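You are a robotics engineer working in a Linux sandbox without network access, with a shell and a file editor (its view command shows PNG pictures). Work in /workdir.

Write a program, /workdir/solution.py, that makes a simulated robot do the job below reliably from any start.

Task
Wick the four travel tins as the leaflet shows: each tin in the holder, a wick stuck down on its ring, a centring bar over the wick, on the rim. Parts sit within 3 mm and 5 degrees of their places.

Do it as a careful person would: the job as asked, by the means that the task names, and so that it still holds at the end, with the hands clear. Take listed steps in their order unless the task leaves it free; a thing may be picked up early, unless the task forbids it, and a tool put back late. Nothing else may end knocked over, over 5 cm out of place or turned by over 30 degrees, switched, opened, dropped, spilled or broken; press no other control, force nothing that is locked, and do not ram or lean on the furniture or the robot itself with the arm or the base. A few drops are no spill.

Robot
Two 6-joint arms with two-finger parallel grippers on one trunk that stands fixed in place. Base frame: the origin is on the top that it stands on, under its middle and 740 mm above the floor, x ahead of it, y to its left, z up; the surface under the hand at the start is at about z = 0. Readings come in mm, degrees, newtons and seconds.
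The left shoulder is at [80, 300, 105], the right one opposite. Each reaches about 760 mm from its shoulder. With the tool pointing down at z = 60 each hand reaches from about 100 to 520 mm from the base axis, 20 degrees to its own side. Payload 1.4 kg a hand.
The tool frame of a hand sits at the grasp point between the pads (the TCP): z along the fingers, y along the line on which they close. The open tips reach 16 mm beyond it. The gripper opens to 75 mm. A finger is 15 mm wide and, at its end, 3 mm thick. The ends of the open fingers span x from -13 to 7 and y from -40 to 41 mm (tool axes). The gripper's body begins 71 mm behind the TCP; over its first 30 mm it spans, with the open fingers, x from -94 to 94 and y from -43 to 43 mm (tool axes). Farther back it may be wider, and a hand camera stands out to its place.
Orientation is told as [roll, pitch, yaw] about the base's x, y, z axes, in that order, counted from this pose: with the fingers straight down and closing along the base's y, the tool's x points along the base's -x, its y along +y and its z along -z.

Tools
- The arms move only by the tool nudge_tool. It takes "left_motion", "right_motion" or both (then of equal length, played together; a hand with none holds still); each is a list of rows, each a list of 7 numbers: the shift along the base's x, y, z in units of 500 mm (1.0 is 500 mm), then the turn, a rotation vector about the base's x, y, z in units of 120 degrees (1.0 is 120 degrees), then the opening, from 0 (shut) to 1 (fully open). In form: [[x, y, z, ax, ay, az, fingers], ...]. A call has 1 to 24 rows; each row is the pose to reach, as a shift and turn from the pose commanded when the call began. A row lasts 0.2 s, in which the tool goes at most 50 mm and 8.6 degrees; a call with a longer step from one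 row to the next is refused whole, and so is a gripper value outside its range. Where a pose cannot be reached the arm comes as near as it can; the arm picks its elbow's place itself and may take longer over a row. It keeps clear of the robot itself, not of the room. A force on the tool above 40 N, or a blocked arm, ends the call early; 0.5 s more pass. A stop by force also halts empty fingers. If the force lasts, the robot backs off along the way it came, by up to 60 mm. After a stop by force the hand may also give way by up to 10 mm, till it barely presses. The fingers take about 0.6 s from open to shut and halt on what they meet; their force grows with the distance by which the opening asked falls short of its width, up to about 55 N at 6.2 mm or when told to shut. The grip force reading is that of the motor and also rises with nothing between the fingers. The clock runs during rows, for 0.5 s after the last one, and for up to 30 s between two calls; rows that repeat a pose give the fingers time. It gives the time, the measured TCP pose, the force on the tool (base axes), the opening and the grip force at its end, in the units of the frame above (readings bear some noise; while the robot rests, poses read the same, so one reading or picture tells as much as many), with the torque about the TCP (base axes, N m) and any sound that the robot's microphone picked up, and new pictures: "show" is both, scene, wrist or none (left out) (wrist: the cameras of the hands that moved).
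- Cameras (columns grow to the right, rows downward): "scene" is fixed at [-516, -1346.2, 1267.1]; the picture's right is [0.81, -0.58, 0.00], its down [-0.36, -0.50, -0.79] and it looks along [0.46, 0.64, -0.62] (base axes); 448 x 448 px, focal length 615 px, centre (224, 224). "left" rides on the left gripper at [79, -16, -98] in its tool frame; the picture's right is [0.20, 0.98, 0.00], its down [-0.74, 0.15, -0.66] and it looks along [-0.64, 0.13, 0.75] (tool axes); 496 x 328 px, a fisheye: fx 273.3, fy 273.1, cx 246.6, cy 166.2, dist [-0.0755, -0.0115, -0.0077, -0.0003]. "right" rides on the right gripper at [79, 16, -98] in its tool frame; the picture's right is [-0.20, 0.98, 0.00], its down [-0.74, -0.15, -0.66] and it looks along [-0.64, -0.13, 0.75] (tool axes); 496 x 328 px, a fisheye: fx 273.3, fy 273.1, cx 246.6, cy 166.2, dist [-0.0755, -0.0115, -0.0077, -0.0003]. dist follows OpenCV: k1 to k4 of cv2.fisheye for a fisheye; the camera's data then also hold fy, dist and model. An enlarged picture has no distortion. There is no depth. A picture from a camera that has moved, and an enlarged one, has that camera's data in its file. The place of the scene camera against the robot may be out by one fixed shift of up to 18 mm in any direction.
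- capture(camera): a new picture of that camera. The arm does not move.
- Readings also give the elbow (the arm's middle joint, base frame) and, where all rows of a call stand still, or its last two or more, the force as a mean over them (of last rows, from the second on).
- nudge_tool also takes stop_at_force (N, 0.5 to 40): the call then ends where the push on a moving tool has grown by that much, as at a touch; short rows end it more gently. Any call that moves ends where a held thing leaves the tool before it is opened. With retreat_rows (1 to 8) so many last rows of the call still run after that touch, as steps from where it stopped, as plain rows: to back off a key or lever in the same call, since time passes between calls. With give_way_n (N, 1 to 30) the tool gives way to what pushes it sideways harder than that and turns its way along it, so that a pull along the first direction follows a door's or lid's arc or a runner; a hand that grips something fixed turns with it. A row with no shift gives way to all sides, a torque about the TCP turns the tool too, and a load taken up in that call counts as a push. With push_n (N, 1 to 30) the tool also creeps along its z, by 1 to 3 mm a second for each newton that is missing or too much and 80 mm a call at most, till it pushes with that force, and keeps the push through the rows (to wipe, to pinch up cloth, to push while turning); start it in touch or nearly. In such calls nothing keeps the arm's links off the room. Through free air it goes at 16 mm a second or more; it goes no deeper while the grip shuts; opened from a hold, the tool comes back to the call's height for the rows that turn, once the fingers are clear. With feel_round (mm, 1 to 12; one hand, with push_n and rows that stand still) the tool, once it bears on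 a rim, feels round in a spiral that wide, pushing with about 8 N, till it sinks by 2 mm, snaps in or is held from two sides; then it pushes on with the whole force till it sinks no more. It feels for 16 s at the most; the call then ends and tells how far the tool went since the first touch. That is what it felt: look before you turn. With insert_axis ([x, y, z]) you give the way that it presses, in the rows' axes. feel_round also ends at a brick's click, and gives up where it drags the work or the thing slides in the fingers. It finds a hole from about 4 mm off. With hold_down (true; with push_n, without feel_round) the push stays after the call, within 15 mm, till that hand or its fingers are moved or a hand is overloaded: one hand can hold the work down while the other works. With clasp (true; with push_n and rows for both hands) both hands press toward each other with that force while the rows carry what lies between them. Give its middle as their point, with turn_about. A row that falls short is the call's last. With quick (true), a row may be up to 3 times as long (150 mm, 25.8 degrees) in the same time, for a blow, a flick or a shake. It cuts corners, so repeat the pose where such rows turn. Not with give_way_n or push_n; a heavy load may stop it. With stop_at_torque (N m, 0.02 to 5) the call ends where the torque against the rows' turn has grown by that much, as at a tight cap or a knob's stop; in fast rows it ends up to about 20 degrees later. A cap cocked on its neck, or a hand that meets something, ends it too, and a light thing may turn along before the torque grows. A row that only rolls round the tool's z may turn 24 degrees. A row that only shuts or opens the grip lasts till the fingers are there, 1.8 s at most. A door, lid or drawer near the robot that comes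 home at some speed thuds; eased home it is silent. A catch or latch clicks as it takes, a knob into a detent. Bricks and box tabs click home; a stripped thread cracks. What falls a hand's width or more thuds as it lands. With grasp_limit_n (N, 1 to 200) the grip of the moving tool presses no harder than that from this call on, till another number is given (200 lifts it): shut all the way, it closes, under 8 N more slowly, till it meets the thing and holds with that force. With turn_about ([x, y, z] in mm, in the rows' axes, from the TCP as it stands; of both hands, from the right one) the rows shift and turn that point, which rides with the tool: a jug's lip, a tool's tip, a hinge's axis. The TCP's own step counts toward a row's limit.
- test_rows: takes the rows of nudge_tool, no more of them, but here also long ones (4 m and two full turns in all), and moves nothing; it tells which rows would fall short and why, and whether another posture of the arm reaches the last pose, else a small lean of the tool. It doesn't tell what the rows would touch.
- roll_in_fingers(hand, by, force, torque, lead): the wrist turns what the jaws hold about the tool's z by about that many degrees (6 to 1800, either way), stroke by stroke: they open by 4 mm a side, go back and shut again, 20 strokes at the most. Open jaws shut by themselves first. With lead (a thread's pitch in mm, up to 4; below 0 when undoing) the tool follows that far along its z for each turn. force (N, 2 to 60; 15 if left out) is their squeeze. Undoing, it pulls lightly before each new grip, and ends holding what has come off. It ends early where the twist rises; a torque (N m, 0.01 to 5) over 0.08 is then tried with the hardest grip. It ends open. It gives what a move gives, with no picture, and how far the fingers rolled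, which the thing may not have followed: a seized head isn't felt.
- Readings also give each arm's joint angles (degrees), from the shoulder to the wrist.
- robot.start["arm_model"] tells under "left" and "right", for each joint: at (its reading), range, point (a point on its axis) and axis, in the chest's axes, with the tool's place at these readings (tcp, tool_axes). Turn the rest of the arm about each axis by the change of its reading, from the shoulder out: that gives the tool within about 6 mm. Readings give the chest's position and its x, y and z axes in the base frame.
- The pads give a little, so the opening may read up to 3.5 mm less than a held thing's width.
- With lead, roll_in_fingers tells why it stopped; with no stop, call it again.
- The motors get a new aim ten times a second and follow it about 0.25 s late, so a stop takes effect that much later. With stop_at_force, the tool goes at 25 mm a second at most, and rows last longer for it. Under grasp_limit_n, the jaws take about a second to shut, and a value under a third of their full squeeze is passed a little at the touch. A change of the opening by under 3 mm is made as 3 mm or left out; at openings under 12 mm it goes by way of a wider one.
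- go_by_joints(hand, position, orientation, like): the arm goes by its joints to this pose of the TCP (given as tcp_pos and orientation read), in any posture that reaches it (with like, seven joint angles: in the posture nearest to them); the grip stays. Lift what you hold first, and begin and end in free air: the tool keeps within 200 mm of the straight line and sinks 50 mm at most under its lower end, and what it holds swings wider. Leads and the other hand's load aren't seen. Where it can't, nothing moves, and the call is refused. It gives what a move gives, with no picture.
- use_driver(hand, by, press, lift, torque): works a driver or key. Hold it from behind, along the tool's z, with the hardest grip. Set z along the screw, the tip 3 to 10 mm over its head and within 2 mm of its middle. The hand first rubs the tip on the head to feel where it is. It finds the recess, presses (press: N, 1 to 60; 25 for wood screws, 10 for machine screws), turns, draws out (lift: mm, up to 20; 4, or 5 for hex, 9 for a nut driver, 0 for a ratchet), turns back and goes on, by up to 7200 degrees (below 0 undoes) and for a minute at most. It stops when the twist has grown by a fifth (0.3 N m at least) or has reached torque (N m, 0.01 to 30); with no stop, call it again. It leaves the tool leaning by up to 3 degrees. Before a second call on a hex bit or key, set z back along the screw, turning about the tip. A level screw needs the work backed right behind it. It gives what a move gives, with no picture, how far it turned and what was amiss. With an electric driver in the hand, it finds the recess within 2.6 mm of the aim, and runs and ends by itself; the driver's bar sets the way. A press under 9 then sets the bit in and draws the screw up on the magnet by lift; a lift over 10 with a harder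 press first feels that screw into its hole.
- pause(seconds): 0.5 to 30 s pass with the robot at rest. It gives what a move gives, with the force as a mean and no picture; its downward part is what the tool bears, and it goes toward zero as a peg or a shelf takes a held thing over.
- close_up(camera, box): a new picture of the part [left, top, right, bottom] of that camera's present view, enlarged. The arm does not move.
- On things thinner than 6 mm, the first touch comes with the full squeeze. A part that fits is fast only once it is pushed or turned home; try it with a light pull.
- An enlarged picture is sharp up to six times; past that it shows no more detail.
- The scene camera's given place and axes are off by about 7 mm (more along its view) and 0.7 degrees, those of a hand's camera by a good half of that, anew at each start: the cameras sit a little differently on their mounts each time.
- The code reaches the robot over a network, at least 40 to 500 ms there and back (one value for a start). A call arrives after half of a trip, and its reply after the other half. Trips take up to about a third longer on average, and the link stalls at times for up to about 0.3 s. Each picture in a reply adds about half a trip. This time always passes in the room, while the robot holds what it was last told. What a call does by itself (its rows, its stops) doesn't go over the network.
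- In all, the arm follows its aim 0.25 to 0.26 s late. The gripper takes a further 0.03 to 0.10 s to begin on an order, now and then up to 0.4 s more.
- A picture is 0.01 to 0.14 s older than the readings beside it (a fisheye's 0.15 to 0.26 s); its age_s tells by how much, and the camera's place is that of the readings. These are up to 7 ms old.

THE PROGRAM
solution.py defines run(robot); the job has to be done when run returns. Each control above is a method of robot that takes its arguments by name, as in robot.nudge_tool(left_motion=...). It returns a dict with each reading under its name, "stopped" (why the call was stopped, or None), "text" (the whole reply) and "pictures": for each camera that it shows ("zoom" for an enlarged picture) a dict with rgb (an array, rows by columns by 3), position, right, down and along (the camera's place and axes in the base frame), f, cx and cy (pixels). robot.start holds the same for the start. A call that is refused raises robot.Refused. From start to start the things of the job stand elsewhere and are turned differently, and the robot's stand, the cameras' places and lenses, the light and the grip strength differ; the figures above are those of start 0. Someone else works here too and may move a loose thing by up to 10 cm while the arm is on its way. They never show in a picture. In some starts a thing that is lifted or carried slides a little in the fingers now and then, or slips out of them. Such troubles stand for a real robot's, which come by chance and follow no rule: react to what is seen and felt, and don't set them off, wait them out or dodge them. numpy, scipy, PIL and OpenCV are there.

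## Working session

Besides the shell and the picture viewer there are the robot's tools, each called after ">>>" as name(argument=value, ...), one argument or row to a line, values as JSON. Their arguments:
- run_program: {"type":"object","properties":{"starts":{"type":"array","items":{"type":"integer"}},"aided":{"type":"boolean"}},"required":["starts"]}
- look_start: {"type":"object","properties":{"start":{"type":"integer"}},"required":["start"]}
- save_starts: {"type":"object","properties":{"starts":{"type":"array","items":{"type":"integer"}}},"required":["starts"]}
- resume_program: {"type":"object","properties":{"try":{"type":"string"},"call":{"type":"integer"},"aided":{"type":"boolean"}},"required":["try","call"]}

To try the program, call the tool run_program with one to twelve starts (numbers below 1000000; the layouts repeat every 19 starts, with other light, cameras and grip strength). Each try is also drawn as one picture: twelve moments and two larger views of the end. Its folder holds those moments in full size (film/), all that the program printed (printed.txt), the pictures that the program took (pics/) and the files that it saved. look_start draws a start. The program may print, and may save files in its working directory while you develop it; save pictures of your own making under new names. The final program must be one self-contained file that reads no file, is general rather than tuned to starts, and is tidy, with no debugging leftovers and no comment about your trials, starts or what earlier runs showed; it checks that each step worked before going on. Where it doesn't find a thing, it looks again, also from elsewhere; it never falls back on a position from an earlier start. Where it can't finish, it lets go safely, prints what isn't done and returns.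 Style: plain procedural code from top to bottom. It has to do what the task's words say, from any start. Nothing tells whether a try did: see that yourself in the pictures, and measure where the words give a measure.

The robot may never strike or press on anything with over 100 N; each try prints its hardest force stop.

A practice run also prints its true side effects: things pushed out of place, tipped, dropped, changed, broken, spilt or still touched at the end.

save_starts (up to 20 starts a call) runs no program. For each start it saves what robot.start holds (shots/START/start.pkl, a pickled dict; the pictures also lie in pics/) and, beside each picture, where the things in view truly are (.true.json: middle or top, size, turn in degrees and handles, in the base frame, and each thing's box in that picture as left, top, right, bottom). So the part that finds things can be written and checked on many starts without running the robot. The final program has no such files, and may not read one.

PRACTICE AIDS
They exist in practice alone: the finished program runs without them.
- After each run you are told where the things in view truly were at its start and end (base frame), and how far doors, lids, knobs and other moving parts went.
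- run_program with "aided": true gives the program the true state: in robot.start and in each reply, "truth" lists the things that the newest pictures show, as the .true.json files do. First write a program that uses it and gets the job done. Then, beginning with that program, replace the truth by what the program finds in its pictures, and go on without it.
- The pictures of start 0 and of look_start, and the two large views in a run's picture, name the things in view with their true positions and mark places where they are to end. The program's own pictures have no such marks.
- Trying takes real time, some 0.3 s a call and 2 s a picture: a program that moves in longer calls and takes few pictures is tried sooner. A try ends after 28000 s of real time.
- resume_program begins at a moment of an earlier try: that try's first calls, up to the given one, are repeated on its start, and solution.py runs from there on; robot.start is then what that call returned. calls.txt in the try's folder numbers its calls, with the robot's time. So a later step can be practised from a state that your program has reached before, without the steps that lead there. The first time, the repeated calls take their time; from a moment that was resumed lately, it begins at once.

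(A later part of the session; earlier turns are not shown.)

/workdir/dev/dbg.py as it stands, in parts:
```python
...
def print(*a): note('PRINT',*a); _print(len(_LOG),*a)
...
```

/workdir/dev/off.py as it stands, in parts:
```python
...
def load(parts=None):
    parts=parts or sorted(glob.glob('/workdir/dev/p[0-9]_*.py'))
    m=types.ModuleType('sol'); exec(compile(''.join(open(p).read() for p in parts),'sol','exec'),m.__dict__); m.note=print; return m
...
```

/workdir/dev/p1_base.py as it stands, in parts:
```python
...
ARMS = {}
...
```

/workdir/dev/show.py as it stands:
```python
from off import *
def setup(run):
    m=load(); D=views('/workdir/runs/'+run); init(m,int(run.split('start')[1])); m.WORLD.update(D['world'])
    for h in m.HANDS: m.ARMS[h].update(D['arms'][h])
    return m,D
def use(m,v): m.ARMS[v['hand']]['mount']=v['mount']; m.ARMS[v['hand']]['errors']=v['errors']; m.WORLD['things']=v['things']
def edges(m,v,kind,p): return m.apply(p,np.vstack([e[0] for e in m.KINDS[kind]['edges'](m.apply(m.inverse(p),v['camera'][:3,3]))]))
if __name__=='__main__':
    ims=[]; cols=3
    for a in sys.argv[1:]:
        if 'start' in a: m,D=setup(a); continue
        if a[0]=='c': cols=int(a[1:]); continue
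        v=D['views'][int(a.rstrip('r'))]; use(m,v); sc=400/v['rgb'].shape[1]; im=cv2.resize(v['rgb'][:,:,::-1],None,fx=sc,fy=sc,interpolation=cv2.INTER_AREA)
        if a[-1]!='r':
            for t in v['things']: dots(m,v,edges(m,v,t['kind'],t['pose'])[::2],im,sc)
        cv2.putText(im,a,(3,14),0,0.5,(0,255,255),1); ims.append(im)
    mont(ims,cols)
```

>>> run_program(
  starts=[27,29,31,32,33,34,35,36,37,39,42,46],
  aided=true,
)

```text
start 27: the program ran to its end; ended at 588 s after 362 calls; force stops 0; side effects: none; picture: runs/016_start27/film.png
truly, at the start (base frame, mm): travel tin middle [137.0, -59.0, 19.0], turned 167.0 degrees; tabbed wick middle [463.0, -143.0, 51.0], turned 91.0 degrees; centring bar middle [445.0, -412.0, 11.0], turned -18.0 degrees; travel tin middle [378.0, 87.0, 19.0], turned 75.0 degrees; tabbed wick middle [463.0, -191.0, 51.0], turned 91.0 degrees; centring bar middle [399.0, -277.0, 11.0], turned 92.0 degrees; travel tin middle [507.0, 210.0, 19.0], turned 62.0 degrees; tabbed wick middle [464.0, -239.0, 51.0], turned 91.0 degrees; centring bar middle [283.0, -423.0, 11.0], turned -137.0 degrees; travel tin middle [233.0, 81.0, 19.0], turned 86.0 degrees; tabbed wick middle [465.0, -287.0, 51.0], turned 91.0 degrees; centring bar middle [184.0, -526.0, 11.0], turned 78.0 degrees; wick plate middle [459.0, -215.0, 3.0], turned -89.0 degrees; wick spool middle [630.0, 325.0, 40.0], turned 90.0 degrees; leaflet middle [612.0, -156.0, 133.0], turned -90.0 degrees; lid carton middle [630.0, -655.0, 40.0], turned -97.0 degrees
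truly, at the end (base frame, mm): travel tin middle [321.0, -311.0, 25.0], turned 90.0 degrees; tabbed wick middle [319.0, -41.0, 55.0], turned 61.0 degrees; centring bar middle [320.0, -129.0, 48.0], turned 0.0 degrees; travel tin middle [319.0, -40.0, 25.0], turned 58.0 degrees; tabbed wick middle [321.0, -221.0, 55.0], turned 46.0 degrees; centring bar middle [318.0, -40.0, 48.0], turned 180.0 degrees; travel tin middle [320.0, -129.0, 25.0], turned 16.0 degrees; tabbed wick middle [321.0, -129.0, 55.0], turned 68.0 degrees; centring bar middle [320.0, -310.0, 48.0], turned -179.0 degrees; travel tin middle [320.0, -221.0, 25.0], turned 24.0 degrees; tabbed wick middle [321.0, -311.0, 55.0], turned 90.0 degrees; centring bar middle [320.0, -220.0, 48.0], turned -180.0 degrees; wick plate middle [459.0, -215.0, 3.0], turned -89.0 degrees
362 All four tins are wicked.
clock 587.6 calls 362 views 98 cpu 67

start 29: the program ran to its end; ended at 517 s after 395 calls; force stops 0; side effects: none; picture: runs/016_start29/film.png
truly, at the start (base frame, mm): travel tin middle [143.0, 488.0, 19.0], turned -33.0 degrees; tabbed wick middle [371.0, 129.0, 51.0], turned 93.0 degrees; centring bar middle [111.0, 111.0, 11.0], turned -103.0 degrees; travel tin middle [3.0, 136.0, 19.0], turned -116.0 degrees; tabbed wick middle [374.0, 81.0, 51.0], turned 93.0 degrees; centring bar middle [344.0, -223.0, 11.0], turned -55.0 degrees; travel tin middle [345.0, 293.0, 19.0], turned -56.0 degrees; tabbed wick middle [376.0, 33.0, 51.0], turned 93.0 degrees; centring bar middle [295.0, 165.0, 11.0], turned 98.0 degrees; travel tin middle [288.0, 498.0, 19.0], turned 168.0 degrees; tabbed wick middle [379.0, -15.0, 51.0], turned 93.0 degrees; centring bar middle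 [356.0, -131.0, 11.0], turned -39.0 degrees; lid carton middle [530.0, -355.0, 40.0], turned -97.0 degrees; leaflet middle [519.0, 125.0, 133.0], turned -90.0 degrees; wick plate middle [370.0, 57.0, 3.0], turned -87.0 degrees; wick spool middle [530.0, 625.0, 40.0], turned 90.0 degrees
truly, at the end (base frame, mm): travel tin middle [219.0, 259.0, 25.0], turned -93.0 degrees; tabbed wick middle [220.0, 260.0, 55.0], turned -173.0 degrees; centring bar middle [219.0, 260.0, 48.0], turned 0.0 degrees; travel tin middle [220.0, 80.0, 25.0], turned -102.0 degrees; tabbed wick middle [219.0, 168.0, 55.0], turned 93.0 degrees; centring bar middle [219.0, -9.0, 48.0], turned 1.0 degrees; travel tin middle [220.0, -10.0, 25.0], turned -116.0 degrees; tabbed wick middle [221.0, 80.0, 55.0], turned 112.0 degrees; centring bar middle [220.0, 79.0, 48.0], turned 0.0 degrees; travel tin middle [219.0, 170.0, 25.0], turned 93.0 degrees; tabbed wick middle [220.0, -10.0, 55.0], turned 80.0 degrees; centring bar middle [219.0, 169.0, 48.0], turned 0.0 degrees; wick spool middle [530.0, 625.0, 40.0], turned 90.0 degrees; lid carton middle [530.0, -355.0, 40.0], turned -97.0 degrees
truly, parts that move: kettle switch turns from 0 (shut) to 14 (open) degrees: 0 at the start, 0 to 0 on the way, 0 at the end
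302 Trying again: the bar is not between the fingers.
395 All four tins are wicked.
clock 517.2 calls 395 views 107 cpu 74

start 31: the program ran to its end; ended at 470 s after 385 calls; force stops 0; side effects: none; picture: runs/016_start31/film.png
truly, at the start (base frame, mm): travel tin middle [165.0, -90.0, 19.0], turned 109.0 degrees; tabbed wick middle [447.0, -181.0, 51.0], turned 81.0 degrees; centring bar middle [244.0, -482.0, 11.0], turned -27.0 degrees; travel tin middle [277.0, 123.0, 19.0], turned -67.0 degrees; tabbed wick middle [440.0, -229.0, 51.0], turned 81.0 degrees; centring bar middle [331.0, -552.0, 11.0], turned -102.0 degrees; travel tin middle [427.0, 67.0, 19.0], turned -178.0 degrees; tabbed wick middle [432.0, -276.0, 51.0], turned 81.0 degrees; centring bar middle [213.0, -211.0, 11.0], turned 164.0 degrees; travel tin middle [288.0, 242.0, 19.0], turned 150.0 degrees; tabbed wick middle [425.0, -323.0, 51.0], turned 81.0 degrees; centring bar middle [557.0, -468.0, 11.0], turned 148.0 degrees; wick spool middle [630.0, 325.0, 40.0], turned 90.0 degrees; wick plate middle [431.0, -251.0, 3.0], turned -99.0 degrees; lid carton middle [630.0, -655.0, 40.0], turned -97.0 degrees; leaflet middle [618.0, -194.0, 133.0], turned -90.0 degrees
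truly, at the end (base frame, mm): travel tin middle [320.0, -310.0, 25.0], turned 49.0 degrees; tabbed wick middle [322.0, -311.0, 55.0], turned 86.0 degrees; centring bar middle [321.0, -222.0, 48.0], turned 0.0 degrees; travel tin middle [321.0, -220.0, 25.0], turned -97.0 degrees; tabbed wick middle [321.0, -39.0, 55.0], turned 90.0 degrees; centring bar middle [320.0, -129.0, 48.0], turned 0.0 degrees; travel tin middle [320.0, -129.0, 25.0], turned 168.0 degrees; tabbed wick middle [321.0, -221.0, 55.0], turned 45.0 degrees; centring bar middle [320.0, -311.0, 48.0], turned -180.0 degrees; travel tin middle [319.0, -40.0, 25.0], turned 105.0 degrees; tabbed wick middle [321.0, -129.0, 55.0], turned 167.0 degrees; centring bar middle [321.0, -40.0, 48.0], turned -180.0 degrees; wick plate middle [431.0, -252.0, 3.0], turned -99.0 degrees
385 Not done: the wick in pocket 1 may be off its place.
clock 470.5 calls 385 views 102 cpu 68

start 32: the program ran to its end; ended at 1004 s after 744 calls; force stops 0; side effects: none; picture: runs/016_start32/film.png
truly, at the start (base frame, mm): travel tin middle [180.0, -175.0, 19.0], turned -79.0 degrees; tabbed wick middle [465.0, -254.0, 51.0], turned 87.0 degrees; centring bar middle [467.0, -485.0, 11.0], turned 86.0 degrees; tabbed wick middle [462.0, -302.0, 51.0], turned 87.0 degrees; centring bar middle [311.0, -577.0, 11.0], turned -144.0 degrees; travel tin middle [224.0, 132.0, 19.0], turned 78.0 degrees; tabbed wick middle [460.0, -350.0, 51.0], turned 87.0 degrees; centring bar middle [113.0, -445.0, 11.0], turned 52.0 degrees; travel tin middle [434.0, 95.0, 19.0], turned 131.0 degrees; tabbed wick middle [457.0, -398.0, 51.0], turned 87.0 degrees; centring bar middle [240.0, -691.0, 11.0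], turned 55.0 degrees; wick plate middle [456.0, -326.0, 3.0], turned -93.0 degrees; leaflet middle [616.0, -291.0, 133.0], turned -89.0 degrees; wick spool middle [630.0, 225.0, 40.0], turned 90.0 degrees; mould tube middle [340.0, 710.0, 45.0], turned 90.0 degrees
truly, at the end (base frame, mm): travel tin middle [319.0, -230.0, 25.0], turned -153.0 degrees; tabbed wick middle [465.0, -254.0, 51.0], turned 87.0 degrees; centring bar middle [467.0, -485.0, 11.0], turned 86.0 degrees; travel tin middle [319.0, -410.0, 25.0], turned -121.0 degrees; tabbed wick middle [462.0, -302.0, 51.0], turned 87.0 degrees; centring bar middle [311.0, -577.0, 11.0], turned -144.0 degrees; travel tin middle [146.0, -8.0, 19.0], turned -166.0 degrees; tabbed wick middle [460.0, -350.0, 51.0], turned 87.0 degrees; centring bar middle [113.0, -445.0, 11.0], turned 52.0 degrees; travel tin middle [320.0, -140.0, 25.0], turned 95.0 degrees; tabbed wick middle [457.0, -398.0, 51.0], turned 87.0 degrees; centring bar middle [240.0, -691.0, 11.0], turned 55.0 degrees; mould tube middle [340.0, 780.0, 45.0], turned 90.0 degrees; wick plate middle [456.0, -326.0, 3.0], turned -93.0 degrees; mould tube middle [340.0, 850.0, 45.0], turned 90.0 degrees
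96 Trying again: the tin slipped out of the fingers.
110 Trying again: the tin is not where it was.
150 Trying again: the tin is not between the fingers.
190 Trying again: the tin is not where it was.
200 Trying again: the tin is not where it was.
210 Trying again: the tin is not where it was.
220 Trying again: the tin is not where it was.
230 Trying again: the tin is not where it was.
240 Trying again: the tin is not where it was.
250 Trying again: the tin is not where it was.
260 Trying again: the tin is not where it was.
270 Trying again: the tin is not where it was.
280 Trying again: the tin is not where it was.
290 Trying again: the tin is not where it was.
300 Trying again: the tin is not where it was.
310 Trying again: the tin is not where it was.
369 Trying again: the tin does not go into its place.
394 Trying again: the tin is not where it was.
406 Trying again: the tin is not where it was.
418 Trying again: the tin is not where it was.
430 Trying again: the tin is not where it was.
442 Trying again: the tin is not where it was.
454 Trying again: the tin is not where it was.
466 Trying again: the tin is not where it was.
478 Trying again: the tin is not where it was.
490 Trying again: the tin is not where it was.
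502 Trying again: the tin is not where it was.
514 Trying again: the tin is not where it was.
526 Trying again: the tin is not where it was.
538 Trying again: the tin is not where it was.
550 Trying again: the tin is not where it was.
562 Trying again: the tin is not where it was.
574 Trying again: the tin is not where it was.
586 Trying again: the tin is not where it was.
598 Trying again: the tin is not where it was.
610 Trying again: the tin is not where it was.
622 Trying again: the tin is not where it was.
634 Trying again: the tin is not where it was.
646 Trying again: the tin is not where it was.
658 Trying again: the tin is not where it was.
670 Trying again: the tin is not where it was.
682 Trying again: the tin is not where it was.
694 Trying again: the tin is not where it was.
706 Trying again: the tin is not where it was.
718 Trying again: the tin is not where it was.
730 Trying again: the tin is not where it was.
742 Trying again: the tin is not where it was.
744 Not done: pocket 1 has no wick; pocket 1 has no bar; pocket 2 has no tin; pocket 2 has no wick; pocket 2 has no bar; pocket 3 has no wick; pocket 3 has no bar; pocket 4 has no wick; pocket 4 has no bar.
clock 1003.6 calls 744 views 296 cpu 131

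start 33: the program ran to its end; ended at 482 s after 399 calls; force stops 0; side effects: none; picture: runs/016_start33/film.png
truly, at the start (base frame, mm): travel tin middle [525.0, 177.0, 19.0], turned -66.0 degrees; tabbed wick middle [455.0, -91.0, 51.0], turned 78.0 degrees; centring bar middle [206.0, -150.0, 11.0], turned -14.0 degrees; travel tin middle [347.0, 184.0, 19.0], turned 27.0 degrees; tabbed wick middle [445.0, -138.0, 51.0], turned 78.0 degrees; centring bar middle [493.0, -484.0, 11.0], turned -83.0 degrees; travel tin middle [134.0, -54.0, 19.0], turned -39.0 degrees; tabbed wick middle [434.0, -185.0, 51.0], turned 78.0 degrees; centring bar middle [234.0, -417.0, 11.0], turned 95.0 degrees; travel tin middle [446.0, 17.0, 19.0], turned -1.0 degrees; tabbed wick middle [424.0, -231.0, 51.0], turned 78.0 degrees; centring bar middle [300.0, -577.0, 11.0], turned -177.0 degrees; wick plate middle [434.0, -160.0, 3.0], turned -102.0 degrees; leaflet middle [613.0, -192.0, 133.0], turned -90.0 degrees; wick spool middle [630.0, 325.0, 40.0], turned 90.0 degrees; lid carton middle [630.0, -655.0, 40.0], turned -97.0 degrees
truly, at the end (base frame, mm): travel tin middle [321.0, -129.0, 25.0], turned -111.0 degrees; tabbed wick middle [321.0, -39.0, 55.0], turned 116.0 degrees; centring bar middle [320.0, -310.0, 48.0], turned 0.0 degrees; travel tin middle [320.0, -39.0, 25.0], turned -3.0 degrees; tabbed wick middle [322.0, -129.0, 55.0], turned 60.0 degrees; centring bar middle [320.0, -39.0, 48.0], turned 0.0 degrees; travel tin middle [320.0, -310.0, 25.0], turned -114.0 degrees; tabbed wick middle [320.0, -220.0, 55.0], turned 46.0 degrees; centring bar middle [320.0, -221.0, 48.0], turned -180.0 degrees; travel tin middle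 [320.0, -220.0, 25.0], turned -7.0 degrees; tabbed wick middle [320.0, -310.0, 55.0], turned 28.0 degrees; centring bar middle [321.0, -130.0, 48.0], turned 180.0 degrees
344 Trying again: the bar is not between the fingers.
399 All four tins are wicked.
clock 482.3 calls 399 views 111 cpu 72

start 34: the program ran to its end; ended at 513 s after 394 calls; force stops 0; side effects: none; picture: runs/016_start34/film.png
truly, at the start (base frame, mm): travel tin middle [179.0, 20.0, 19.0], turned -140.0 degrees; tabbed wick middle [467.0, -52.0, 51.0], turned 91.0 degrees; centring bar middle [404.0, -396.0, 11.0], turned 30.0 degrees; travel tin middle [289.0, 97.0, 19.0], turned -139.0 degrees; tabbed wick middle [468.0, -100.0, 51.0], turned 91.0 degrees; centring bar middle [173.0, -269.0, 11.0], turned -158.0 degrees; travel tin middle [311.0, 247.0, 19.0], turned -83.0 degrees; tabbed wick middle [469.0, -148.0, 51.0], turned 91.0 degrees; centring bar middle [515.0, -536.0, 11.0], turned -87.0 degrees; travel tin middle [450.0, 47.0, 19.0], turned -124.0 degrees; tabbed wick middle [470.0, -196.0, 51.0], turned 91.0 degrees; centring bar middle [361.0, -476.0, 11.0], turned -143.0 degrees; wick plate middle [464.0, -124.0, 3.0], turned -89.0 degrees; wick spool middle [630.0, 325.0, 40.0], turned 90.0 degrees; leaflet middle [615.0, -183.0, 133.0], turned -91.0 degrees; lid carton middle [630.0, -655.0, 40.0], turned -97.0 degrees
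truly, at the end (base frame, mm): travel tin middle [320.0, -309.0, 25.0], turned 111.0 degrees; centring bar middle [320.0, -129.0, 48.0], turned 0.0 degrees; travel tin middle [320.0, -220.0, 25.0], turned 174.0 degrees; tabbed wick middle [321.0, -220.0, 55.0], turned 34.0 degrees; centring bar middle [319.0, -310.0, 48.0], turned 180.0 degrees; travel tin middle [320.0, -40.0, 25.0], turned -115.0 degrees; tabbed wick middle [320.0, -309.0, 55.0], turned 25.0 degrees; centring bar middle [319.0, -39.0, 48.0], turned 1.0 degrees; travel tin middle [319.0, -130.0, 25.0], turned -112.0 degrees; tabbed wick middle [320.0, -130.0, 55.0], turned 59.0 degrees; centring bar middle [320.0, -220.0, 48.0], turned -180.0 degrees
117 Trying again: the tin is not where it was.
394 All four tins are wicked.
clock 512.5 calls 394 views 108 cpu 72

start 35: the program ran to its end; ended at 544 s after 402 calls; force stops 0; side effects: none; picture: runs/016_start35/film.png
truly, at the start (base frame, mm): travel tin middle [203.0, -185.0, 19.0], turned -21.0 degrees; tabbed wick middle [423.0, -24.0, 51.0], turned 90.0 degrees; centring bar middle [431.0, -298.0, 11.0], turned -98.0 degrees; travel tin middle [349.0, 119.0, 19.0], turned 144.0 degrees; tabbed wick middle [423.0, -72.0, 51.0], turned 90.0 degrees; centring bar middle [377.0, -505.0, 11.0], turned -102.0 degrees; travel tin middle [240.0, 214.0, 19.0], turned -101.0 degrees; tabbed wick middle [424.0, -120.0, 51.0], turned 90.0 degrees; centring bar middle [277.0, -669.0, 11.0], turned 87.0 degrees; travel tin middle [326.0, 264.0, 19.0], turned 83.0 degrees; tabbed wick middle [424.0, -168.0, 51.0], turned 90.0 degrees; centring bar middle [500.0, -537.0, 11.0], turned 91.0 degrees; wick plate middle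 [419.0, -96.0, 3.0], turned -90.0 degrees; wick spool middle [630.0, 325.0, 40.0], turned 90.0 degrees; leaflet middle [601.0, -60.0, 133.0], turned -90.0 degrees; lid carton middle [630.0, -655.0, 40.0], turned -97.0 degrees
truly, at the end (base frame, mm): travel tin middle [320.0, -310.0, 25.0], turned -62.0 degrees; tabbed wick middle [320.0, -310.0, 55.0], turned 15.0 degrees; centring bar middle [320.0, -39.0, 48.0], turned -180.0 degrees; travel tin middle [319.0, -221.0, 25.0], turned 132.0 degrees; tabbed wick middle [321.0, -40.0, 55.0], turned 68.0 degrees; centring bar middle [321.0, -131.0, 48.0], turned 0.0 degrees; travel tin middle [320.0, -39.0, 25.0], turned -141.0 degrees; tabbed wick middle [321.0, -130.0, 55.0], turned 65.0 degrees; centring bar middle [319.0, -220.0, 48.0], turned -180.0 degrees; travel tin middle [320.0, -130.0, 25.0], turned 26.0 degrees; tabbed wick middle [320.0, -219.0, 55.0], turned 36.0 degrees; centring bar middle [320.0, -311.0, 48.0], turned -180.0 degrees
328 Trying again: the bar is not between the fingers.
330 Trying again: nudge_tool was refused (row 1 steps farther than a row can; nothing moved).
364 Trying again: the bar is not between the fingers.
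401 All four tins are wicked.
clock 544.3 calls 401 views 106 cpu 73

start 36: the program ran to its end; ended at 503 s after 388 calls; force stops 0; side effects: none; picture: runs/016_start36/film.png
truly, at the start (base frame, mm): travel tin middle [293.0, 99.0, 19.0], turned -134.0 degrees; tabbed wick middle [438.0, -40.0, 51.0], turned 94.0 degrees; centring bar middle [377.0, -505.0, 11.0], turned 102.0 degrees; travel tin middle [211.0, 222.0, 19.0], turned 94.0 degrees; tabbed wick middle [441.0, -88.0, 51.0], turned 94.0 degrees; centring bar middle [442.0, -580.0, 11.0], turned 80.0 degrees; travel tin middle [185.0, -76.0, 19.0], turned 68.0 degrees; tabbed wick middle [445.0, -136.0, 51.0], turned 94.0 degrees; centring bar middle [612.0, -412.0, 11.0], turned 135.0 degrees; travel tin middle [409.0, 134.0, 19.0], turned 12.0 degrees; tabbed wick middle [449.0, -184.0, 51.0], turned 94.0 degrees; centring bar middle [383.0, -378.0, 11.0], turned 48.0 degrees; wick plate middle [438.0, -113.0, 3.0], turned -86.0 degrees; wick spool middle [630.0, 325.0, 40.0], turned 90.0 degrees; leaflet middle [602.0, -147.0, 133.0], turned -91.0 degrees; lid carton middle [630.0, -655.0, 40.0], turned -97.0 degrees
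truly, at the end (base frame, mm): travel tin middle [319.0, -311.0, 25.0], turned 137.0 degrees; tabbed wick middle [318.0, -311.0, 55.0], turned 27.0 degrees; centring bar middle [319.0, -129.0, 48.0], turned -180.0 degrees; travel tin middle [320.0, -39.0, 25.0], turned 50.0 degrees; tabbed wick middle [320.0, -129.0, 55.0], turned 58.0 degrees; centring bar middle [319.0, -221.0, 48.0], turned -180.0 degrees; travel tin middle [320.0, -220.0, 25.0], turned 23.0 degrees; tabbed wick middle [320.0, -221.0, 55.0], turned 59.0 degrees; centring bar middle [320.0, -39.0, 48.0], turned -178.0 degrees; travel tin middle [319.0, -129.0, 25.0], turned -42.0 degrees; tabbed wick middle [320.0, -40.0, 55.0], turned 64.0 degrees; centring bar middle [317.0, -311.0, 48.0], turned 0.0 degrees
149 Trying again: the tin is not between the fingers.
388 All four tins are wicked.
clock 502.9 calls 388 views 104 cpu 71

start 37: the program ran to its end; ended at 565 s after 369 calls; force stops 0; side effects: none; picture: runs/016_start37/film.png
truly, at the start (base frame, mm): travel tin middle [309.0, 90.0, 19.0], turned -68.0 degrees; tabbed wick middle [465.0, -205.0, 51.0], turned 80.0 degrees; centring bar middle [515.0, -545.0, 11.0], turned 66.0 degrees; travel tin middle [205.0, -92.0, 19.0], turned -24.0 degrees; tabbed wick middle [456.0, -253.0, 51.0], turned 80.0 degrees; centring bar middle [403.0, -567.0, 11.0], turned 139.0 degrees; travel tin middle [130.0, 64.0, 19.0], turned 84.0 degrees; tabbed wick middle [448.0, -300.0, 51.0], turned 80.0 degrees; centring bar middle [204.0, -187.0, 11.0], turned -124.0 degrees; travel tin middle [439.0, 89.0, 19.0], turned 119.0 degrees; tabbed wick middle [439.0, -347.0, 51.0], turned 80.0 degrees; wick plate middle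 [447.0, -275.0, 3.0], turned -100.0 degrees; leaflet middle [615.0, -177.0, 133.0], turned -89.0 degrees; wick spool middle [630.0, 325.0, 40.0], turned 90.0 degrees; lid carton middle [630.0, -655.0, 40.0], turned -97.0 degrees
truly, at the end (base frame, mm): travel tin middle [319.0, -130.0, 25.0], turned -80.0 degrees; tabbed wick middle [319.0, -131.0, 55.0], turned 43.0 degrees; centring bar middle [320.0, -41.0, 48.0], turned 180.0 degrees; travel tin middle [320.0, -220.0, 25.0], turned -64.0 degrees; tabbed wick middle [321.0, -40.0, 55.0], turned 72.0 degrees; centring bar middle [320.0, -221.0, 48.0], turned 180.0 degrees; travel tin middle [320.0, -311.0, 25.0], turned -36.0 degrees; tabbed wick middle [320.0, -311.0, 55.0], turned 150.0 degrees; centring bar middle [319.0, -130.0, 48.0], turned 180.0 degrees; travel tin middle [320.0, -40.0, 25.0], turned 88.0 degrees; tabbed wick middle [320.0, -221.0, 55.0], turned 174.0 degrees; centring bar middle [320.0, -311.0, 48.0], turned 1.0 degrees; wick plate middle [447.0, -275.0, 3.0], turned -100.0 degrees
369 All four tins are wicked.
clock 564.6 calls 369 views 102 cpu 68

start 39: the program ran to its end; ended at 625 s after 368 calls; force stops 0; side effects: none; picture: runs/016_start39/film.png
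truly, at the start (base frame, mm): travel tin middle [203.0, -156.0, 19.0], turned -9.0 degrees; tabbed wick middle [472.0, 15.0, 51.0], turned 82.0 degrees; centring bar middle [419.0, -464.0, 11.0], turned -137.0 degrees; travel tin middle [443.0, 111.0, 19.0], turned -106.0 degrees; tabbed wick middle [465.0, -32.0, 51.0], turned 82.0 degrees; centring bar middle [446.0, -230.0, 11.0], turned -168.0 degrees; travel tin middle [218.0, 61.0, 19.0], turned -129.0 degrees; tabbed wick middle [457.0, -80.0, 51.0], turned 82.0 degrees; centring bar middle [217.0, -370.0, 11.0], turned -27.0 degrees; travel tin middle [402.0, 245.0, 19.0], turned -31.0 degrees; tabbed wick middle [450.0, -127.0, 51.0], turned 82.0 degrees; centring bar middle [360.0, -341.0, 11.0], turned -31.0 degrees; wick plate middle [456.0, -55.0, 3.0], turned -98.0 degrees; wick spool middle [630.0, 425.0, 40.0], turned 90.0 degrees; leaflet middle [619.0, -75.0, 133.0], turned -90.0 degrees; lid carton middle [630.0, -555.0, 40.0], turned -97.0 degrees
truly, at the end (base frame, mm): travel tin middle [320.0, -210.0, 25.0], turned -41.0 degrees; tabbed wick middle [322.0, 60.0, 55.0], turned 88.0 degrees; centring bar middle [320.0, -210.0, 48.0], turned -180.0 degrees; travel tin middle [321.0, 60.0, 25.0], turned -108.0 degrees; tabbed wick middle [321.0, -29.0, 55.0], turned 128.0 degrees; centring bar middle [321.0, 59.0, 48.0], turned -180.0 degrees; travel tin middle [320.0, -120.0, 25.0], turned -132.0 degrees; tabbed wick middle [321.0, -210.0, 55.0], turned 51.0 degrees; centring bar middle [319.0, -119.0, 48.0], turned 0.0 degrees; travel tin middle [320.0, -29.0, 25.0], turned -78.0 degrees; tabbed wick middle [320.0, -120.0, 55.0], turned 63.0 degrees; centring bar middle [321.0, -30.0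, 48.0], turned 0.0 degrees
368 All four tins are wicked.
clock 624.3 calls 368 views 98 cpu 67

start 42: the program ran to its end; ended at 508 s after 399 calls; force stops 0; side effects: none; picture: runs/016_start42/film.png
truly, at the start (base frame, mm): travel tin middle [325.0, 254.0, 19.0], turned 13.0 degrees; tabbed wick middle [446.0, -116.0, 51.0], turned 93.0 degrees; centring bar middle [349.0, -421.0, 11.0], turned 179.0 degrees; travel tin middle [471.0, 48.0, 19.0], turned -101.0 degrees; tabbed wick middle [449.0, -164.0, 51.0], turned 93.0 degrees; centring bar middle [538.0, -472.0, 11.0], turned 14.0 degrees; travel tin middle [337.0, 78.0, 19.0], turned -131.0 degrees; tabbed wick middle [451.0, -212.0, 51.0], turned 93.0 degrees; centring bar middle [475.0, -449.0, 11.0], turned 93.0 degrees; travel tin middle [213.0, -37.0, 19.0], turned -79.0 degrees; tabbed wick middle [454.0, -260.0, 51.0], turned 93.0 degrees; centring bar middle [352.0, -519.0, 11.0], turned 15.0 degrees; wick plate middle [445.0, -188.0, 3.0], turned -87.0 degrees; leaflet middle [619.0, -175.0, 133.0], turned -90.0 degrees; wick spool middle [630.0, 325.0, 40.0], turned 90.0 degrees; lid carton middle [630.0, -655.0, 40.0], turned -97.0 degrees
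truly, at the end (base frame, mm): travel tin middle [320.0, -39.0, 25.0], turned -26.0 degrees; tabbed wick middle [320.0, -311.0, 55.0], turned 35.0 degrees; centring bar middle [321.0, -129.0, 48.0], turned -180.0 degrees; travel tin middle [320.0, -129.0, 25.0], turned -144.0 degrees; centring bar middle [319.0, -311.0, 48.0], turned 0.0 degrees; travel tin middle [320.0, -221.0, 25.0], turned -162.0 degrees; tabbed wick middle [322.0, -128.0, 55.0], turned 103.0 degrees; centring bar middle [319.0, -40.0, 48.0], turned 180.0 degrees; travel tin middle [320.0, -311.0, 25.0], turned -137.0 degrees; tabbed wick middle [319.0, -40.0, 55.0], turned -167.0 degrees; centring bar middle [320.0, -221.0, 48.0], turned 0.0 degrees
236 Trying again: the wick slipped out of the fingers.
399 All four tins are wicked.
clock 508.3 calls 399 views 107 cpu 71

start 46: the program ran to its end; ended at 481 s after 365 calls; force stops 0; side effects: none; picture: runs/016_start46/film.png
truly, at the start (base frame, mm): travel tin middle [137.0, -59.0, 19.0], turned 167.0 degrees; tabbed wick middle [463.0, -143.0, 51.0], turned 91.0 degrees; centring bar middle [445.0, -412.0, 11.0], turned -18.0 degrees; travel tin middle [378.0, 87.0, 19.0], turned 75.0 degrees; tabbed wick middle [463.0, -191.0, 51.0], turned 91.0 degrees; centring bar middle [399.0, -277.0, 11.0], turned 92.0 degrees; travel tin middle [507.0, 210.0, 19.0], turned 62.0 degrees; tabbed wick middle [464.0, -239.0, 51.0], turned 91.0 degrees; centring bar middle [283.0, -423.0, 11.0], turned -137.0 degrees; travel tin middle [233.0, 81.0, 19.0], turned 86.0 degrees; tabbed wick middle [465.0, -287.0, 51.0], turned 91.0 degrees; centring bar middle [184.0, -526.0, 11.0], turned 78.0 degrees; wick plate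 middle [459.0, -215.0, 3.0], turned -89.0 degrees; wick spool middle [630.0, 325.0, 40.0], turned 90.0 degrees; leaflet middle [612.0, -156.0, 133.0], turned -90.0 degrees; lid carton middle [630.0, -655.0, 40.0], turned -97.0 degrees
truly, at the end (base frame, mm): travel tin middle [320.0, -310.0, 25.0], turned 90.0 degrees; tabbed wick middle [320.0, -39.0, 55.0], turned 53.0 degrees; centring bar middle [321.0, -131.0, 48.0], turned 0.0 degrees; travel tin middle [320.0, -39.0, 25.0], turned 58.0 degrees; tabbed wick middle [320.0, -131.0, 55.0], turned 64.0 degrees; centring bar middle [319.0, -38.0, 48.0], turned -180.0 degrees; travel tin middle [320.0, -130.0, 25.0], turned 14.0 degrees; tabbed wick middle [320.0, -310.0, 55.0], turned 25.0 degrees; centring bar middle [319.0, -310.0, 48.0], turned 180.0 degrees; travel tin middle [319.0, -220.0, 25.0], turned 24.0 degrees; tabbed wick middle [320.0, -219.0, 55.0], turned 103.0 degrees; centring bar middle [319.0, -219.0, 48.0], turned 180.0 degrees; wick plate middle [459.0, -215.0, 3.0], turned -89.0 degrees
365 All four tins are wicked.
clock 481.4 calls 365 views 98 cpu 65
```

```bash
cd /workdir/dev; cat > tr.py <<'E'
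import pickle,sys
# tr.py run from to name : calls with truth of things by name
D=pickle.load(open(f'../runs/{sys.argv[1]}/log.pkl','rb')); a,b=int(sys.argv[2]),int(sys.argv[3]); nm=sys.argv[4] if len(sys.argv)>4 else None
N={}
for l in open(f'../runs/{sys.argv[1]}/notes.txt'): N.setdefault(int(l.split()[0]),[]).append(l.rstrip().split(' ',1)[1][:150])
last=set()
for i in range(a-1,min(b,len(D['log']))):
    n,ar,r=D['log'][i]
    h='left' if 'left_motion' in ar else 'right'
    if n=='nudge_tool' and '-q' not in sys.argv: print(i+1,h[0],len(ar[h+'_motion']),r[h+'_tcp_pos'],r[h+'_orientation'],r[h+'_opening'],'F',r[h+'_wrist_force'][2],(r['stopped'] or '')[16:70])
    if nm and r.get('truth'):
        cur={(tuple(int(x) for x in t['centre']),int(t['yaw']),t['tilt']) for t in r['truth'] if nm in t['name']}
        if cur-last: print(i+1,'   truth',*sorted(cur-last))
        last|=cur
    for l in N.get(i+1,[]): print(i+1,'  ',l)
E
python3 tr.py 016_start32 84 205 'travel tin' -q | cut -c1-170
```

```text
84    truth ((180, -175, 19), -79, 0) ((224, 132, 19), 78, 0) ((319, -410, 25), -121, 0) ((434, 95, 19), 131, 0)
87    v33 t124 sits 1.00 [-0.3  0.1 -0.3] 0.70 0
87    v33 t124 PLAN tin right [214. 136.] 60 11 [ 310. -135.] 3
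90    v34 t132 size_up 1.00 [ 2.   1.   0.  -0.2  0.5  0. ]
93    v35 t136 size_up 0.78 [ 0.1  0.  -0.5 -0.2  0.6 -0. ]
94    truth ((225, 131, 19), 78, 0)
95    truth ((221, 124, 65), 77, 0)
96    truth ((372, -10, 19), 163, 180)
96    v35 t143 STOPPED stopped in row 8 (right hand): the held thing left the tool; the commanded pose is now the measured one
96    v35 t143 PRINT Trying again: the tin slipped out of the fingers.
108    v39 t160 PLAN tin right [360.   -7.6] 45 6 [ 310. -135.] 3
110    v40 t163 size_up 0.49 [ 3.8  5.5 -6.  -0.8  1.   0. ]
110    v40 t163 PRINT Trying again: the tin is not where it was.
118    v44 t172 PLAN tin right [ 170. -170.] 90 6 [ 310. -225.] 2
120    v45 t177 size_up 0.97 [ 0.   1.7  1.1  0.1  0.6 -0. ]
123    v46 t181 size_up 0.90 [ 0.6  0.6  0.2  0.2  0.5 -0. ]
126    truth ((179, -181, 69), -79, 0)
127    truth ((317, -228, 80), -154, 0)
128    v47 t189 holder [ 0.1  0.2 -0.4  0.1  0.  -0.1]
129    v48 t189 held 0.95 [ 1.2  0.2 -1.5 -0.1  0.2  0.4]
129    v48 t189 aim 52 [ 2.5 -2.3 -3.2 -0.1 -0.4 -0. ]
130    truth ((320, -229, 77), -153, 1)
131    truth ((319, -230, 42), -153, 1)
132    v49 t192 holder [ 0.2  0.1 -0.3  0.   0.   0. ]
133    v50 t192 held 0.91 [ 0.1 -0.  -0.2  0.   0.  -0. ]
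133    v50 t192 aim 17 [ 0.7 -0.2 -0.7  0.1 -0.1  0. ]
134    truth ((320, -230, 39), -154, 1)
135    truth ((320, -230, 37), -154, 1)
136    truth ((320, -230, 35), -154, 1)
137    truth ((320, -230, 33), -153, 1)
137    v50 t196 crept [-0.1 -0.   8.6  0.1  0.   0. ]
138    truth ((319, -230, 25), -153, 0)
138    v50 t198 lower True [-0.  -0.4  1.1  0.1  0.   0. ] [0.3, 0.1, 0.3]
142    v52 t200 sits 0.93 [0.2 0.3 0. ] 0.59 0
142    v52 t200 PLAN tin left [422.  100.4] 330 23 [ 310. -135.] 3
145    truth ((438, 119, 19), 134, 0)
146    truth ((443, 152, 19), 138, 0)
146    v53 t210 size_up 0.96 [ 5.5  3.9 -1.6 -0.1  0.5  0. ]
147    truth ((450, 192, 19), 140, 0)
149    v54 t213 size_up 0 [ 1.6  1.2  1.8  0.   0.  -0. ]
150    v54 t215 PRINT Trying again: the tin is not between the fingers.
158    v58 t225 PLAN tin left [439.4 196.4] 345 23 [ 310. -135.] 3
160    v59 t228 size_up 0.97 [ 2.8 -0.4 -1.1  0.1  0.4 -0. ]
163    v60 t232 size_up 0.71 [ 1.5  1.7 -0.5  0.   0.3  0. ]
166    truth ((430, 198, 66), 140, 0)
167    truth ((317, -142, 78), 95, 1)
168    v61 t240 holder [ 0.9  0.3  0.1 -0.  -0.   0.1]
169    v62 t240 held 0.77 [ 0.4  0.6 -1.3 -0.1  0.3 -1.7]
169    v62 t240 aim 52 [ 1.2  2.7 -2.4  0.2 -0.4 -0. ]
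170    truth ((317, -139, 73), 95, 1)
171    truth ((319, -137, 39), 95, 1)
172    v63 t243 holder [ 1.  -0.2  0.4 -0.  -0.   0.1]
173    v64 t243 held 0.66 [ 0.1  0.1 -0.  -0.  -0.1 -0.3]
173    v64 t243 aim 17 [-0.3 -2.9  2.2 -0.1 -0.1  0. ]
174    truth ((321, -140, 43), 95, 1)
175    truth ((320, -138, 39), 95, 1)
176    truth ((320, -139, 37), 95, 1)
177    truth ((321, -140, 37), 95, 1)
178    truth ((321, -139, 34), 95, 1)
178    v64 t248 crept [ 0.1 -0.3  9.1  0.2 -0.1 -0.3]
179    truth ((320, -140, 27), 95, 1)
179    v64 t250 lower True [-0.4 -0.2  1.9 -0.2 -0.  -0.1] [-0.9, 1.6, -0.1]
180    truth ((320, -140, 25), 95, 0)
183    v66 t252 sits 0.98 [ 0.1 -0.2 -0.2] 0.53 0
183    v66 t252 PLAN tin right [357.4  -3.6] 45 6 [ 310. -315.] 1
190    v67 t266 size_up 0.47 [ 4.9  0.5 -2.7  0.3 -0.1  0. ]
190    v67 t266 PRINT Trying again: the tin is not where it was.
198    v71 t276 PLAN tin right [359.4  -7.6] 45 6 [ 310. -315.] 1
200    v72 t278 size_up 0.48 [ 3.3  4.  -3.2  0.4 -0.  -0. ]
200    v72 t278 PRINT Trying again: the tin is not where it was.
```

```bash
cd /workdir/dev; python3 tr.py 016_start32 95 97 | cut -c1-170; echo; python3 tr.py 016_start42 229 262 'tabbed' | cut -c1-170; echo; python3 tr.py 015_start19 316 321 'bar' | cut -c1-170; echo;  python3 tr.py 016_start35 324 332 'bar' | cut -c1-170
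```

```text
95 r 3 [223.1, 123.6, 80.7] [-0.7, -10.8, 63.9] 57.0 F -1.2 
96 r 9 [323.7, -87.8, 98.3] [-1.3, -11.3, 39.4] 28.2 F -0.2  (right hand): the held thing left the tool; the comma
96    v35 t143 STOPPED stopped in row 8 (right hand): the held thing left the tool; the commanded pose is now the measured one
96    v35 t143 PRINT Trying again: the tin slipped out of the fingers.
97 r 2 [323.6, -87.7, 98.3] [-1.3, -11.3, 39.4] 58.2 F 0.0 

229 r 2 [447.3, -219.2, 130.8] [-4.4, -11.0, 63.1] 23.5 F -1.2 
229    truth ((320, -311, 55), 35, 0) ((321, -221, 55), 48, 0) ((451, -212, 51), 93, 0) ((454, -260, 51), 93, 0)
230    v70 t299 size_up 1.00 [ 2.5  1.8 -2.   0.2  0.7  1.6]
231 r 1 [453.1, -214.6, 116.7] [-4.1, -11.0, 64.7] 23.5 F -0.5 
232 r 2 [454.4, -208.9, 78.2] [-4.5, -10.9, 65.2] 23.5 F 1.1 
233    v71 t303 size_up 0.88 [-1.5  1.  -0.6  0.   0.7 -0.7]
234 r 1 [454.3, -207.4, 77.0] [-4.2, -10.9, 64.1] 23.5 F -1.3 
235 r 2 [454.8, -207.0, 77.0] [-4.4, -11.0, 63.9] 1.7 F 2.9 
236 r 3 [449.2, -215.0, 127.3] [-4.4, -10.9, 64.1] 0.0 F -0.7  (right hand): the held thing left the tool; the comma
236    truth ((446, -218, 51), 70, 0)
236    v71 t308 STOPPED stopped in row 3 (right hand): the held thing left the tool; the commanded pose is now the measured one
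236    v71 t308 PRINT Trying again: the wick slipped out of the fingers.
237 r 2 [449.2, -215.0, 127.3] [-4.5, -10.9, 64.0] 30.0 F -0.8 
238 r 1 [445.2, -220.2, 155.8] [-4.5, -10.8, 64.0] 30.0 F -0.7 
239 r 2 [446.0, -219.8, 157.2] [-4.6, -10.9, 64.1] 75.0 F -0.8 
240 r 9 [270.5, -315.8, 169.5] [-2.2, -3.9, 3.2] 75.0 F 0.9 
242 r 5 [249.9, -211.0, 170.2] [-2.7, -4.2, 32.3] 75.0 F 0.3 
244 r 10 [238.3, -146.1, 169.0] [1.2, -3.2, -37.1] 75.0 F 0.0 
246 r 8 [397.6, -260.8, 212.9] [-4.1, -20.1, 12.8] 75.0 F -1.4 
247    v75 t322 PLAN wick right [ 462.1 -256.9] 315 11 [320.3 -40.1] 3
248 r 2 [397.7, -261.2, 213.1] [-4.0, -20.1, 12.9] 24.4 F 0.2 
249 r 8 [444.3, -251.2, 129.8] [0.0, -14.5, -42.3] 24.4 F -1.2 
250    v76 t328 size_up 0.97 [-0.1  0.8 -1.7  0.   0.7 -1.2]
251 r 1 [447.1, -252.4, 115.2] [-0.4, -14.3, -43.5] 24.4 F 0.6 
252 r 2 [452.0, -258.7, 75.4] [-0.5, -14.3, -44.1] 24.4 F 0.4 
253    v77 t331 size_up 0.89 [-0.5  0.8 -1.  -0.   0.8 -3.4]
254 r 1 [451.5, -257.6, 75.9] [-0.2, -14.6, -46.9] 24.4 F 0.2 
255 r 2 [451.5, -257.7, 76.0] [-0.2, -14.5, -47.3] 1.7 F 0.1 
255    truth ((453, -260, 51), 93, 0)
256 r 3 [444.9, -249.6, 125.9] [-0.3, -14.4, -47.2] 1.7 F -1.1 
256    truth ((446, -253, 101), 93, 0)
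257 r 2 [395.6, -257.2, 126.1] [-0.3, -14.3, -47.4] 1.7 F 1.3 
257    truth ((396, -258, 101), 94, 0)
258 r 14 [321.2, -33.6, 139.1] [-2.5, -14.4, 49.5] 1.7 F -1.3 
258    truth ((319, -41, 110), -170, 1)
259    truth ((319, -42, 110), -169, 1)
259    v78 t341 held 0.95 [ 0.4 -0.3  0.2  0.  -0.   1.7]
259    v78 t341 tin 0.90 [-2.1  2.3  1.2  0.1  0.6 -0. ]
259    v78 t341 aim 55 [-0.9  3.6  0.1 -0.4 -0.4 -0. ]
260 r 1 [320.5, -28.7, 139.2] [-3.0, -14.5, 49.9] 1.7 F -1.2 
260    truth ((318, -37, 110), -169, 1)
261 r 2 [319.5, -29.6, 91.5] [-3.0, -14.3, 49.8] 1.7 F 0.8 
261    truth ((317, -38, 62), -169, 1)
262    v79 t344 held 0.92 [ 0.1  0.  -0.2 -0.  -0.   0.5]
262    v79 t344 tin 0.83 [-0.8  0.2  0.5 -0.   0.6  0. ]
262    v79 t344 aim 8 [ 1.8 -1.2 -0.2 -0.1 -0.1 -0. ]

316 r 2 [333.6, -543.6, 24.6] [1.5, -6.5, 10.4] 36.2 F 0.5 
316    truth ((320, -129, 48), 180, 0) ((321, -219, 48), 0, 0) ((336, -545, 11), 11, 0) ((459, -623, 11), 170, 0)
317    v89 t460 size_up 0.88 [ 0.7 -0.   2.3 -0.4  0.1  0.1]
318 r 1 [335.2, -543.2, 21.8] [1.4, -6.1, 10.6] 36.2 F 0.4 
319 r 2 [336.2, -543.5, 21.6] [1.4, -6.1, 10.6] 17.1 F -0.4 
320 r 3 [330.7, -543.5, 72.9] [1.6, -6.0, 10.4] 0.0 F 0.0  (right hand): the held thing left the tool; the comma
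320    truth ((332, -545, 11), -8, 0)
320    v89 t465 STOPPED stopped in row 3 (right hand): the held thing left the tool; the commanded pose is now the measured one
320    v89 t465 PRINT Trying again: the bar slipped out of the fingers.
321 r 2 [330.9, -543.4, 72.9] [1.6, -6.0, 10.4] 30.1 F 0.4 

324 r 1 [504.2, -533.9, 67.2] [2.1, -14.1, -83.5] 36.1 F -0.2 
324    truth ((319, -220, 48), -180, 0) ((321, -131, 48), 0, 0) ((431, -298, 11), -98, 0) ((500, -537, 11), 91, 0)
324    v88 t435 TEXT ['right hand out of reach, approached as far as the arm can: row 1 (row 1: joint 4 at its end (1 is at the shoulder); short by 8.0 mm an
325 r 1 [500.7, -533.5, 70.8] [1.9, -14.0, -83.5] 36.1 F -0.8 
325    v88 t436 TEXT ['right hand out of reach, approached as far as the arm can: row 1 (row 1: joint 4 at its end (1 is at the shoulder); short by 5.0 mm an
326 r 2 [473.5, -525.5, 36.9] [-4.1, -9.6, -81.8] 36.1 F 4.6 
327    v89 t438 size_up 0.89 [-6.7  0.2 -0.5 -0.1  0.2 -0.1]
328 r 2 [506.8, -538.8, 67.5] [2.8, -14.5, -83.1] 36.1 F -1.9 
328    v89 t440 TEXT ['right hand out of reach, approached as far as the arm can: row 2 (row 2: joint 4 at its end (1 is at the shoulder); short by 12.0 mm a
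328    v89 t440 PRINT Trying again: the bar is not between the fingers.
329 r 2 [499.5, -535.3, 66.6] [1.5, -13.6, -82.8] 75.0 F -0.7 
330 r 14 [252.1, -492.7, 176.8] [-10.1, 2.9, 15.1] 75.0 F 0.5 
330    v89 t444 PRINT Trying again: nudge_tool was refused (row 1 steps farther than a row can; nothing moved).
330    v89 t444 PLAN bar right [ 436. -284.] 0 6 [310.6 -35.3] 3
331 r 2 [252.4, -492.9, 177.2] [-10.3, 2.9, 15.2] 36.1 F -0.6 
332 r 11 [432.7, -299.2, 76.8] [-4.1, -5.9, 86.3] 36.1 F -1.2 
```

```bash
cd /workdir/dev; python3 - <<'E'
from show import *
m,D=setup('016_start35')
print(m.ARMS['right']['range'].T)
for i in range(321,331):
    n,a,r=D['log'][i]
    if n=='nudge_tool': print(i+1,r['right_joint angles'],[l[:330] for l in r['text'].split('\n') if 'out of reach' in l])
E
grep -n "PLAN bar" ../runs/016_start35/notes.txt;  awk '$1>=318 && $1<=324' ../runs/016_start35/notes.txt | cut -c1-150; awk '$1>=352 && $1<=375' ../runs/016_start35/notes.txt | cut -c1-150; grep -c "out of reach" ../runs/01[56]*/notes.txt
```

```text
[[-148.  -88.    2.  -88.    2. -118.]
 [ 173.  118.  175.   88.  178.  118.]]
322 [-28.3, 58.1, 0.0, 26.7, 78.2, 100.3, 53.6] []
323 [-28.4, 56.9, 0.0, 32.1, 80.7, 100.3, 54.0] []
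324 [-28.4, 56.9, 0.0, 32.4, 80.8, 100.3, 53.9] ['right hand out of reach, approached as far as the arm can: row 1 (row 1: joint 4 at its end (1 is at the shoulder); short by 8.0 mm and 1.0 degrees)']
325 [-28.5, 56.1, 0.0, 33.2, 81.0, 100.3, 53.9] ['right hand out of reach, approached as far as the arm can: row 1 (row 1: joint 4 at its end (1 is at the shoulder); short by 5.0 mm and 0.0 degrees)']
326 [-29.3, 54.7, 0.0, 43.6, 79.1, 100.1, 52.6] []
328 [-28.7, 57.5, 0.0, 31.3, 80.3, 100.1, 53.1] ['right hand out of reach, approached as far as the arm can: row 2 (row 2: joint 4 at its end (1 is at the shoulder); short by 12.0 mm and 0.0 degrees)']
329 [-28.8, 56.6, 0.0, 33.1, 81.0, 100.0, 53.0] []
330 [-32.7, 0.8, 0.0, 93.3, 80.4, 98.9, -48.5] []
331 [-32.6, 0.6, 0.0, 93.3, 80.3, 99.1, -48.5] []
109:268 v77 t356 PLAN bar right [ 312. -664.] 180 6 [ 323.1 -214.9] 1
122:292 v82 t390 PLAN bar right [ 400. -494.] 180 6 [ 316.9 -125.1] 2
135:317 v87 t424 PLAN bar right [ 524. -516.] 180 11 [ 329.4 -304.7] 0
143:330 v89 t444 PLAN bar right [ 436. -284.] 0 6 [310.6 -35.3] 3
156:353 v94 t476 PLAN bar right [ 526.  -520.6] 180 11 [ 329.4 -304.7] 0
165:375 v100 t507 PLAN bar right [ 522.2 -517. ] 180 11 [ 329.4 -304.7] 0
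321 v88 t431 size_up 0.82 [ 8.8 -5.  10.2  0.  -0.6 -0.9]
324 v88 t435 TEXT ['right hand out of reach, approached as far as the arm can: row 1 (row 1: joint 4 at its end (1 is at the shoulder); short by 8.0 m
353 v94 t476 tin 0.92 [0.2 1.9 0.2 0.1 0.1 0. ]
353 v94 t476 sits 0.83 [ 0.3 -0.3 -0.1] 0.54 0.41
353 v94 t476 PLAN bar right [ 526.  -520.6] 180 11 [ 329.4 -304.7] 0
357 v95 t483 size_up 0.66 [12.8 -2.7 13.6  0.1 -0.3  0.1]
358 v95 t485 TEXT ['right hand out of reach, approached as far as the arm can: row 1 (row 1: joint 4 at its end (1 is at the shoulder); short by 4.0 m
359 v95 t486 TEXT ['right hand out of reach, approached as far as the arm can: row 1 (row 1: joint 4 at its end (1 is at the shoulder); short by 6.0 m
360 v95 t487 TEXT ['right hand out of reach, approached as far as the arm can: row 1 (row 1: joint 4 at its end (1 is at the shoulder); short by 17.0 
361 v95 t488 TEXT ['right hand out of reach, approached as far as the arm can: row 1 (row 1: joint 4 at its end (1 is at the shoulder); short by 15.0 
363 v96 t490 size_up 0.96 [-12.7   2.1  -2.5  -0.9   0.5   0. ]
364 v96 t491 TEXT ['right hand out of reach, approached as far as the arm can: row 1 (row 1: joint 4 at its end (1 is at the shoulder); short by 7.0 m
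364 v96 t491 PRINT Trying again: the bar is not between the fingers.
375 v100 t507 PLAN bar right [ 522.2 -517. ] 180 11 [ 329.4 -304.7] 0
../runs/015_start19/notes.txt:0
../runs/015_start21/notes.txt:0
../runs/015_start22/notes.txt:0
../runs/015_start24/notes.txt:0
../runs/015_start25/notes.txt:0
../runs/015_start26/notes.txt:0
../runs/015_start28/notes.txt:0
../runs/015_start30/notes.txt:0
../runs/016_start27/notes.txt:0
../runs/016_start29/notes.txt:0
../runs/016_start31/notes.txt:0
../runs/016_start32/notes.txt:0
../runs/016_start33/notes.txt:0
../runs/016_start34/notes.txt:0
../runs/016_start35/notes.txt:8
../runs/016_start36/notes.txt:0
../runs/016_start37/notes.txt:0
../runs/016_start39/notes.txt:0
../runs/016_start42/notes.txt:0
../runs/016_start46/notes.txt:0
```

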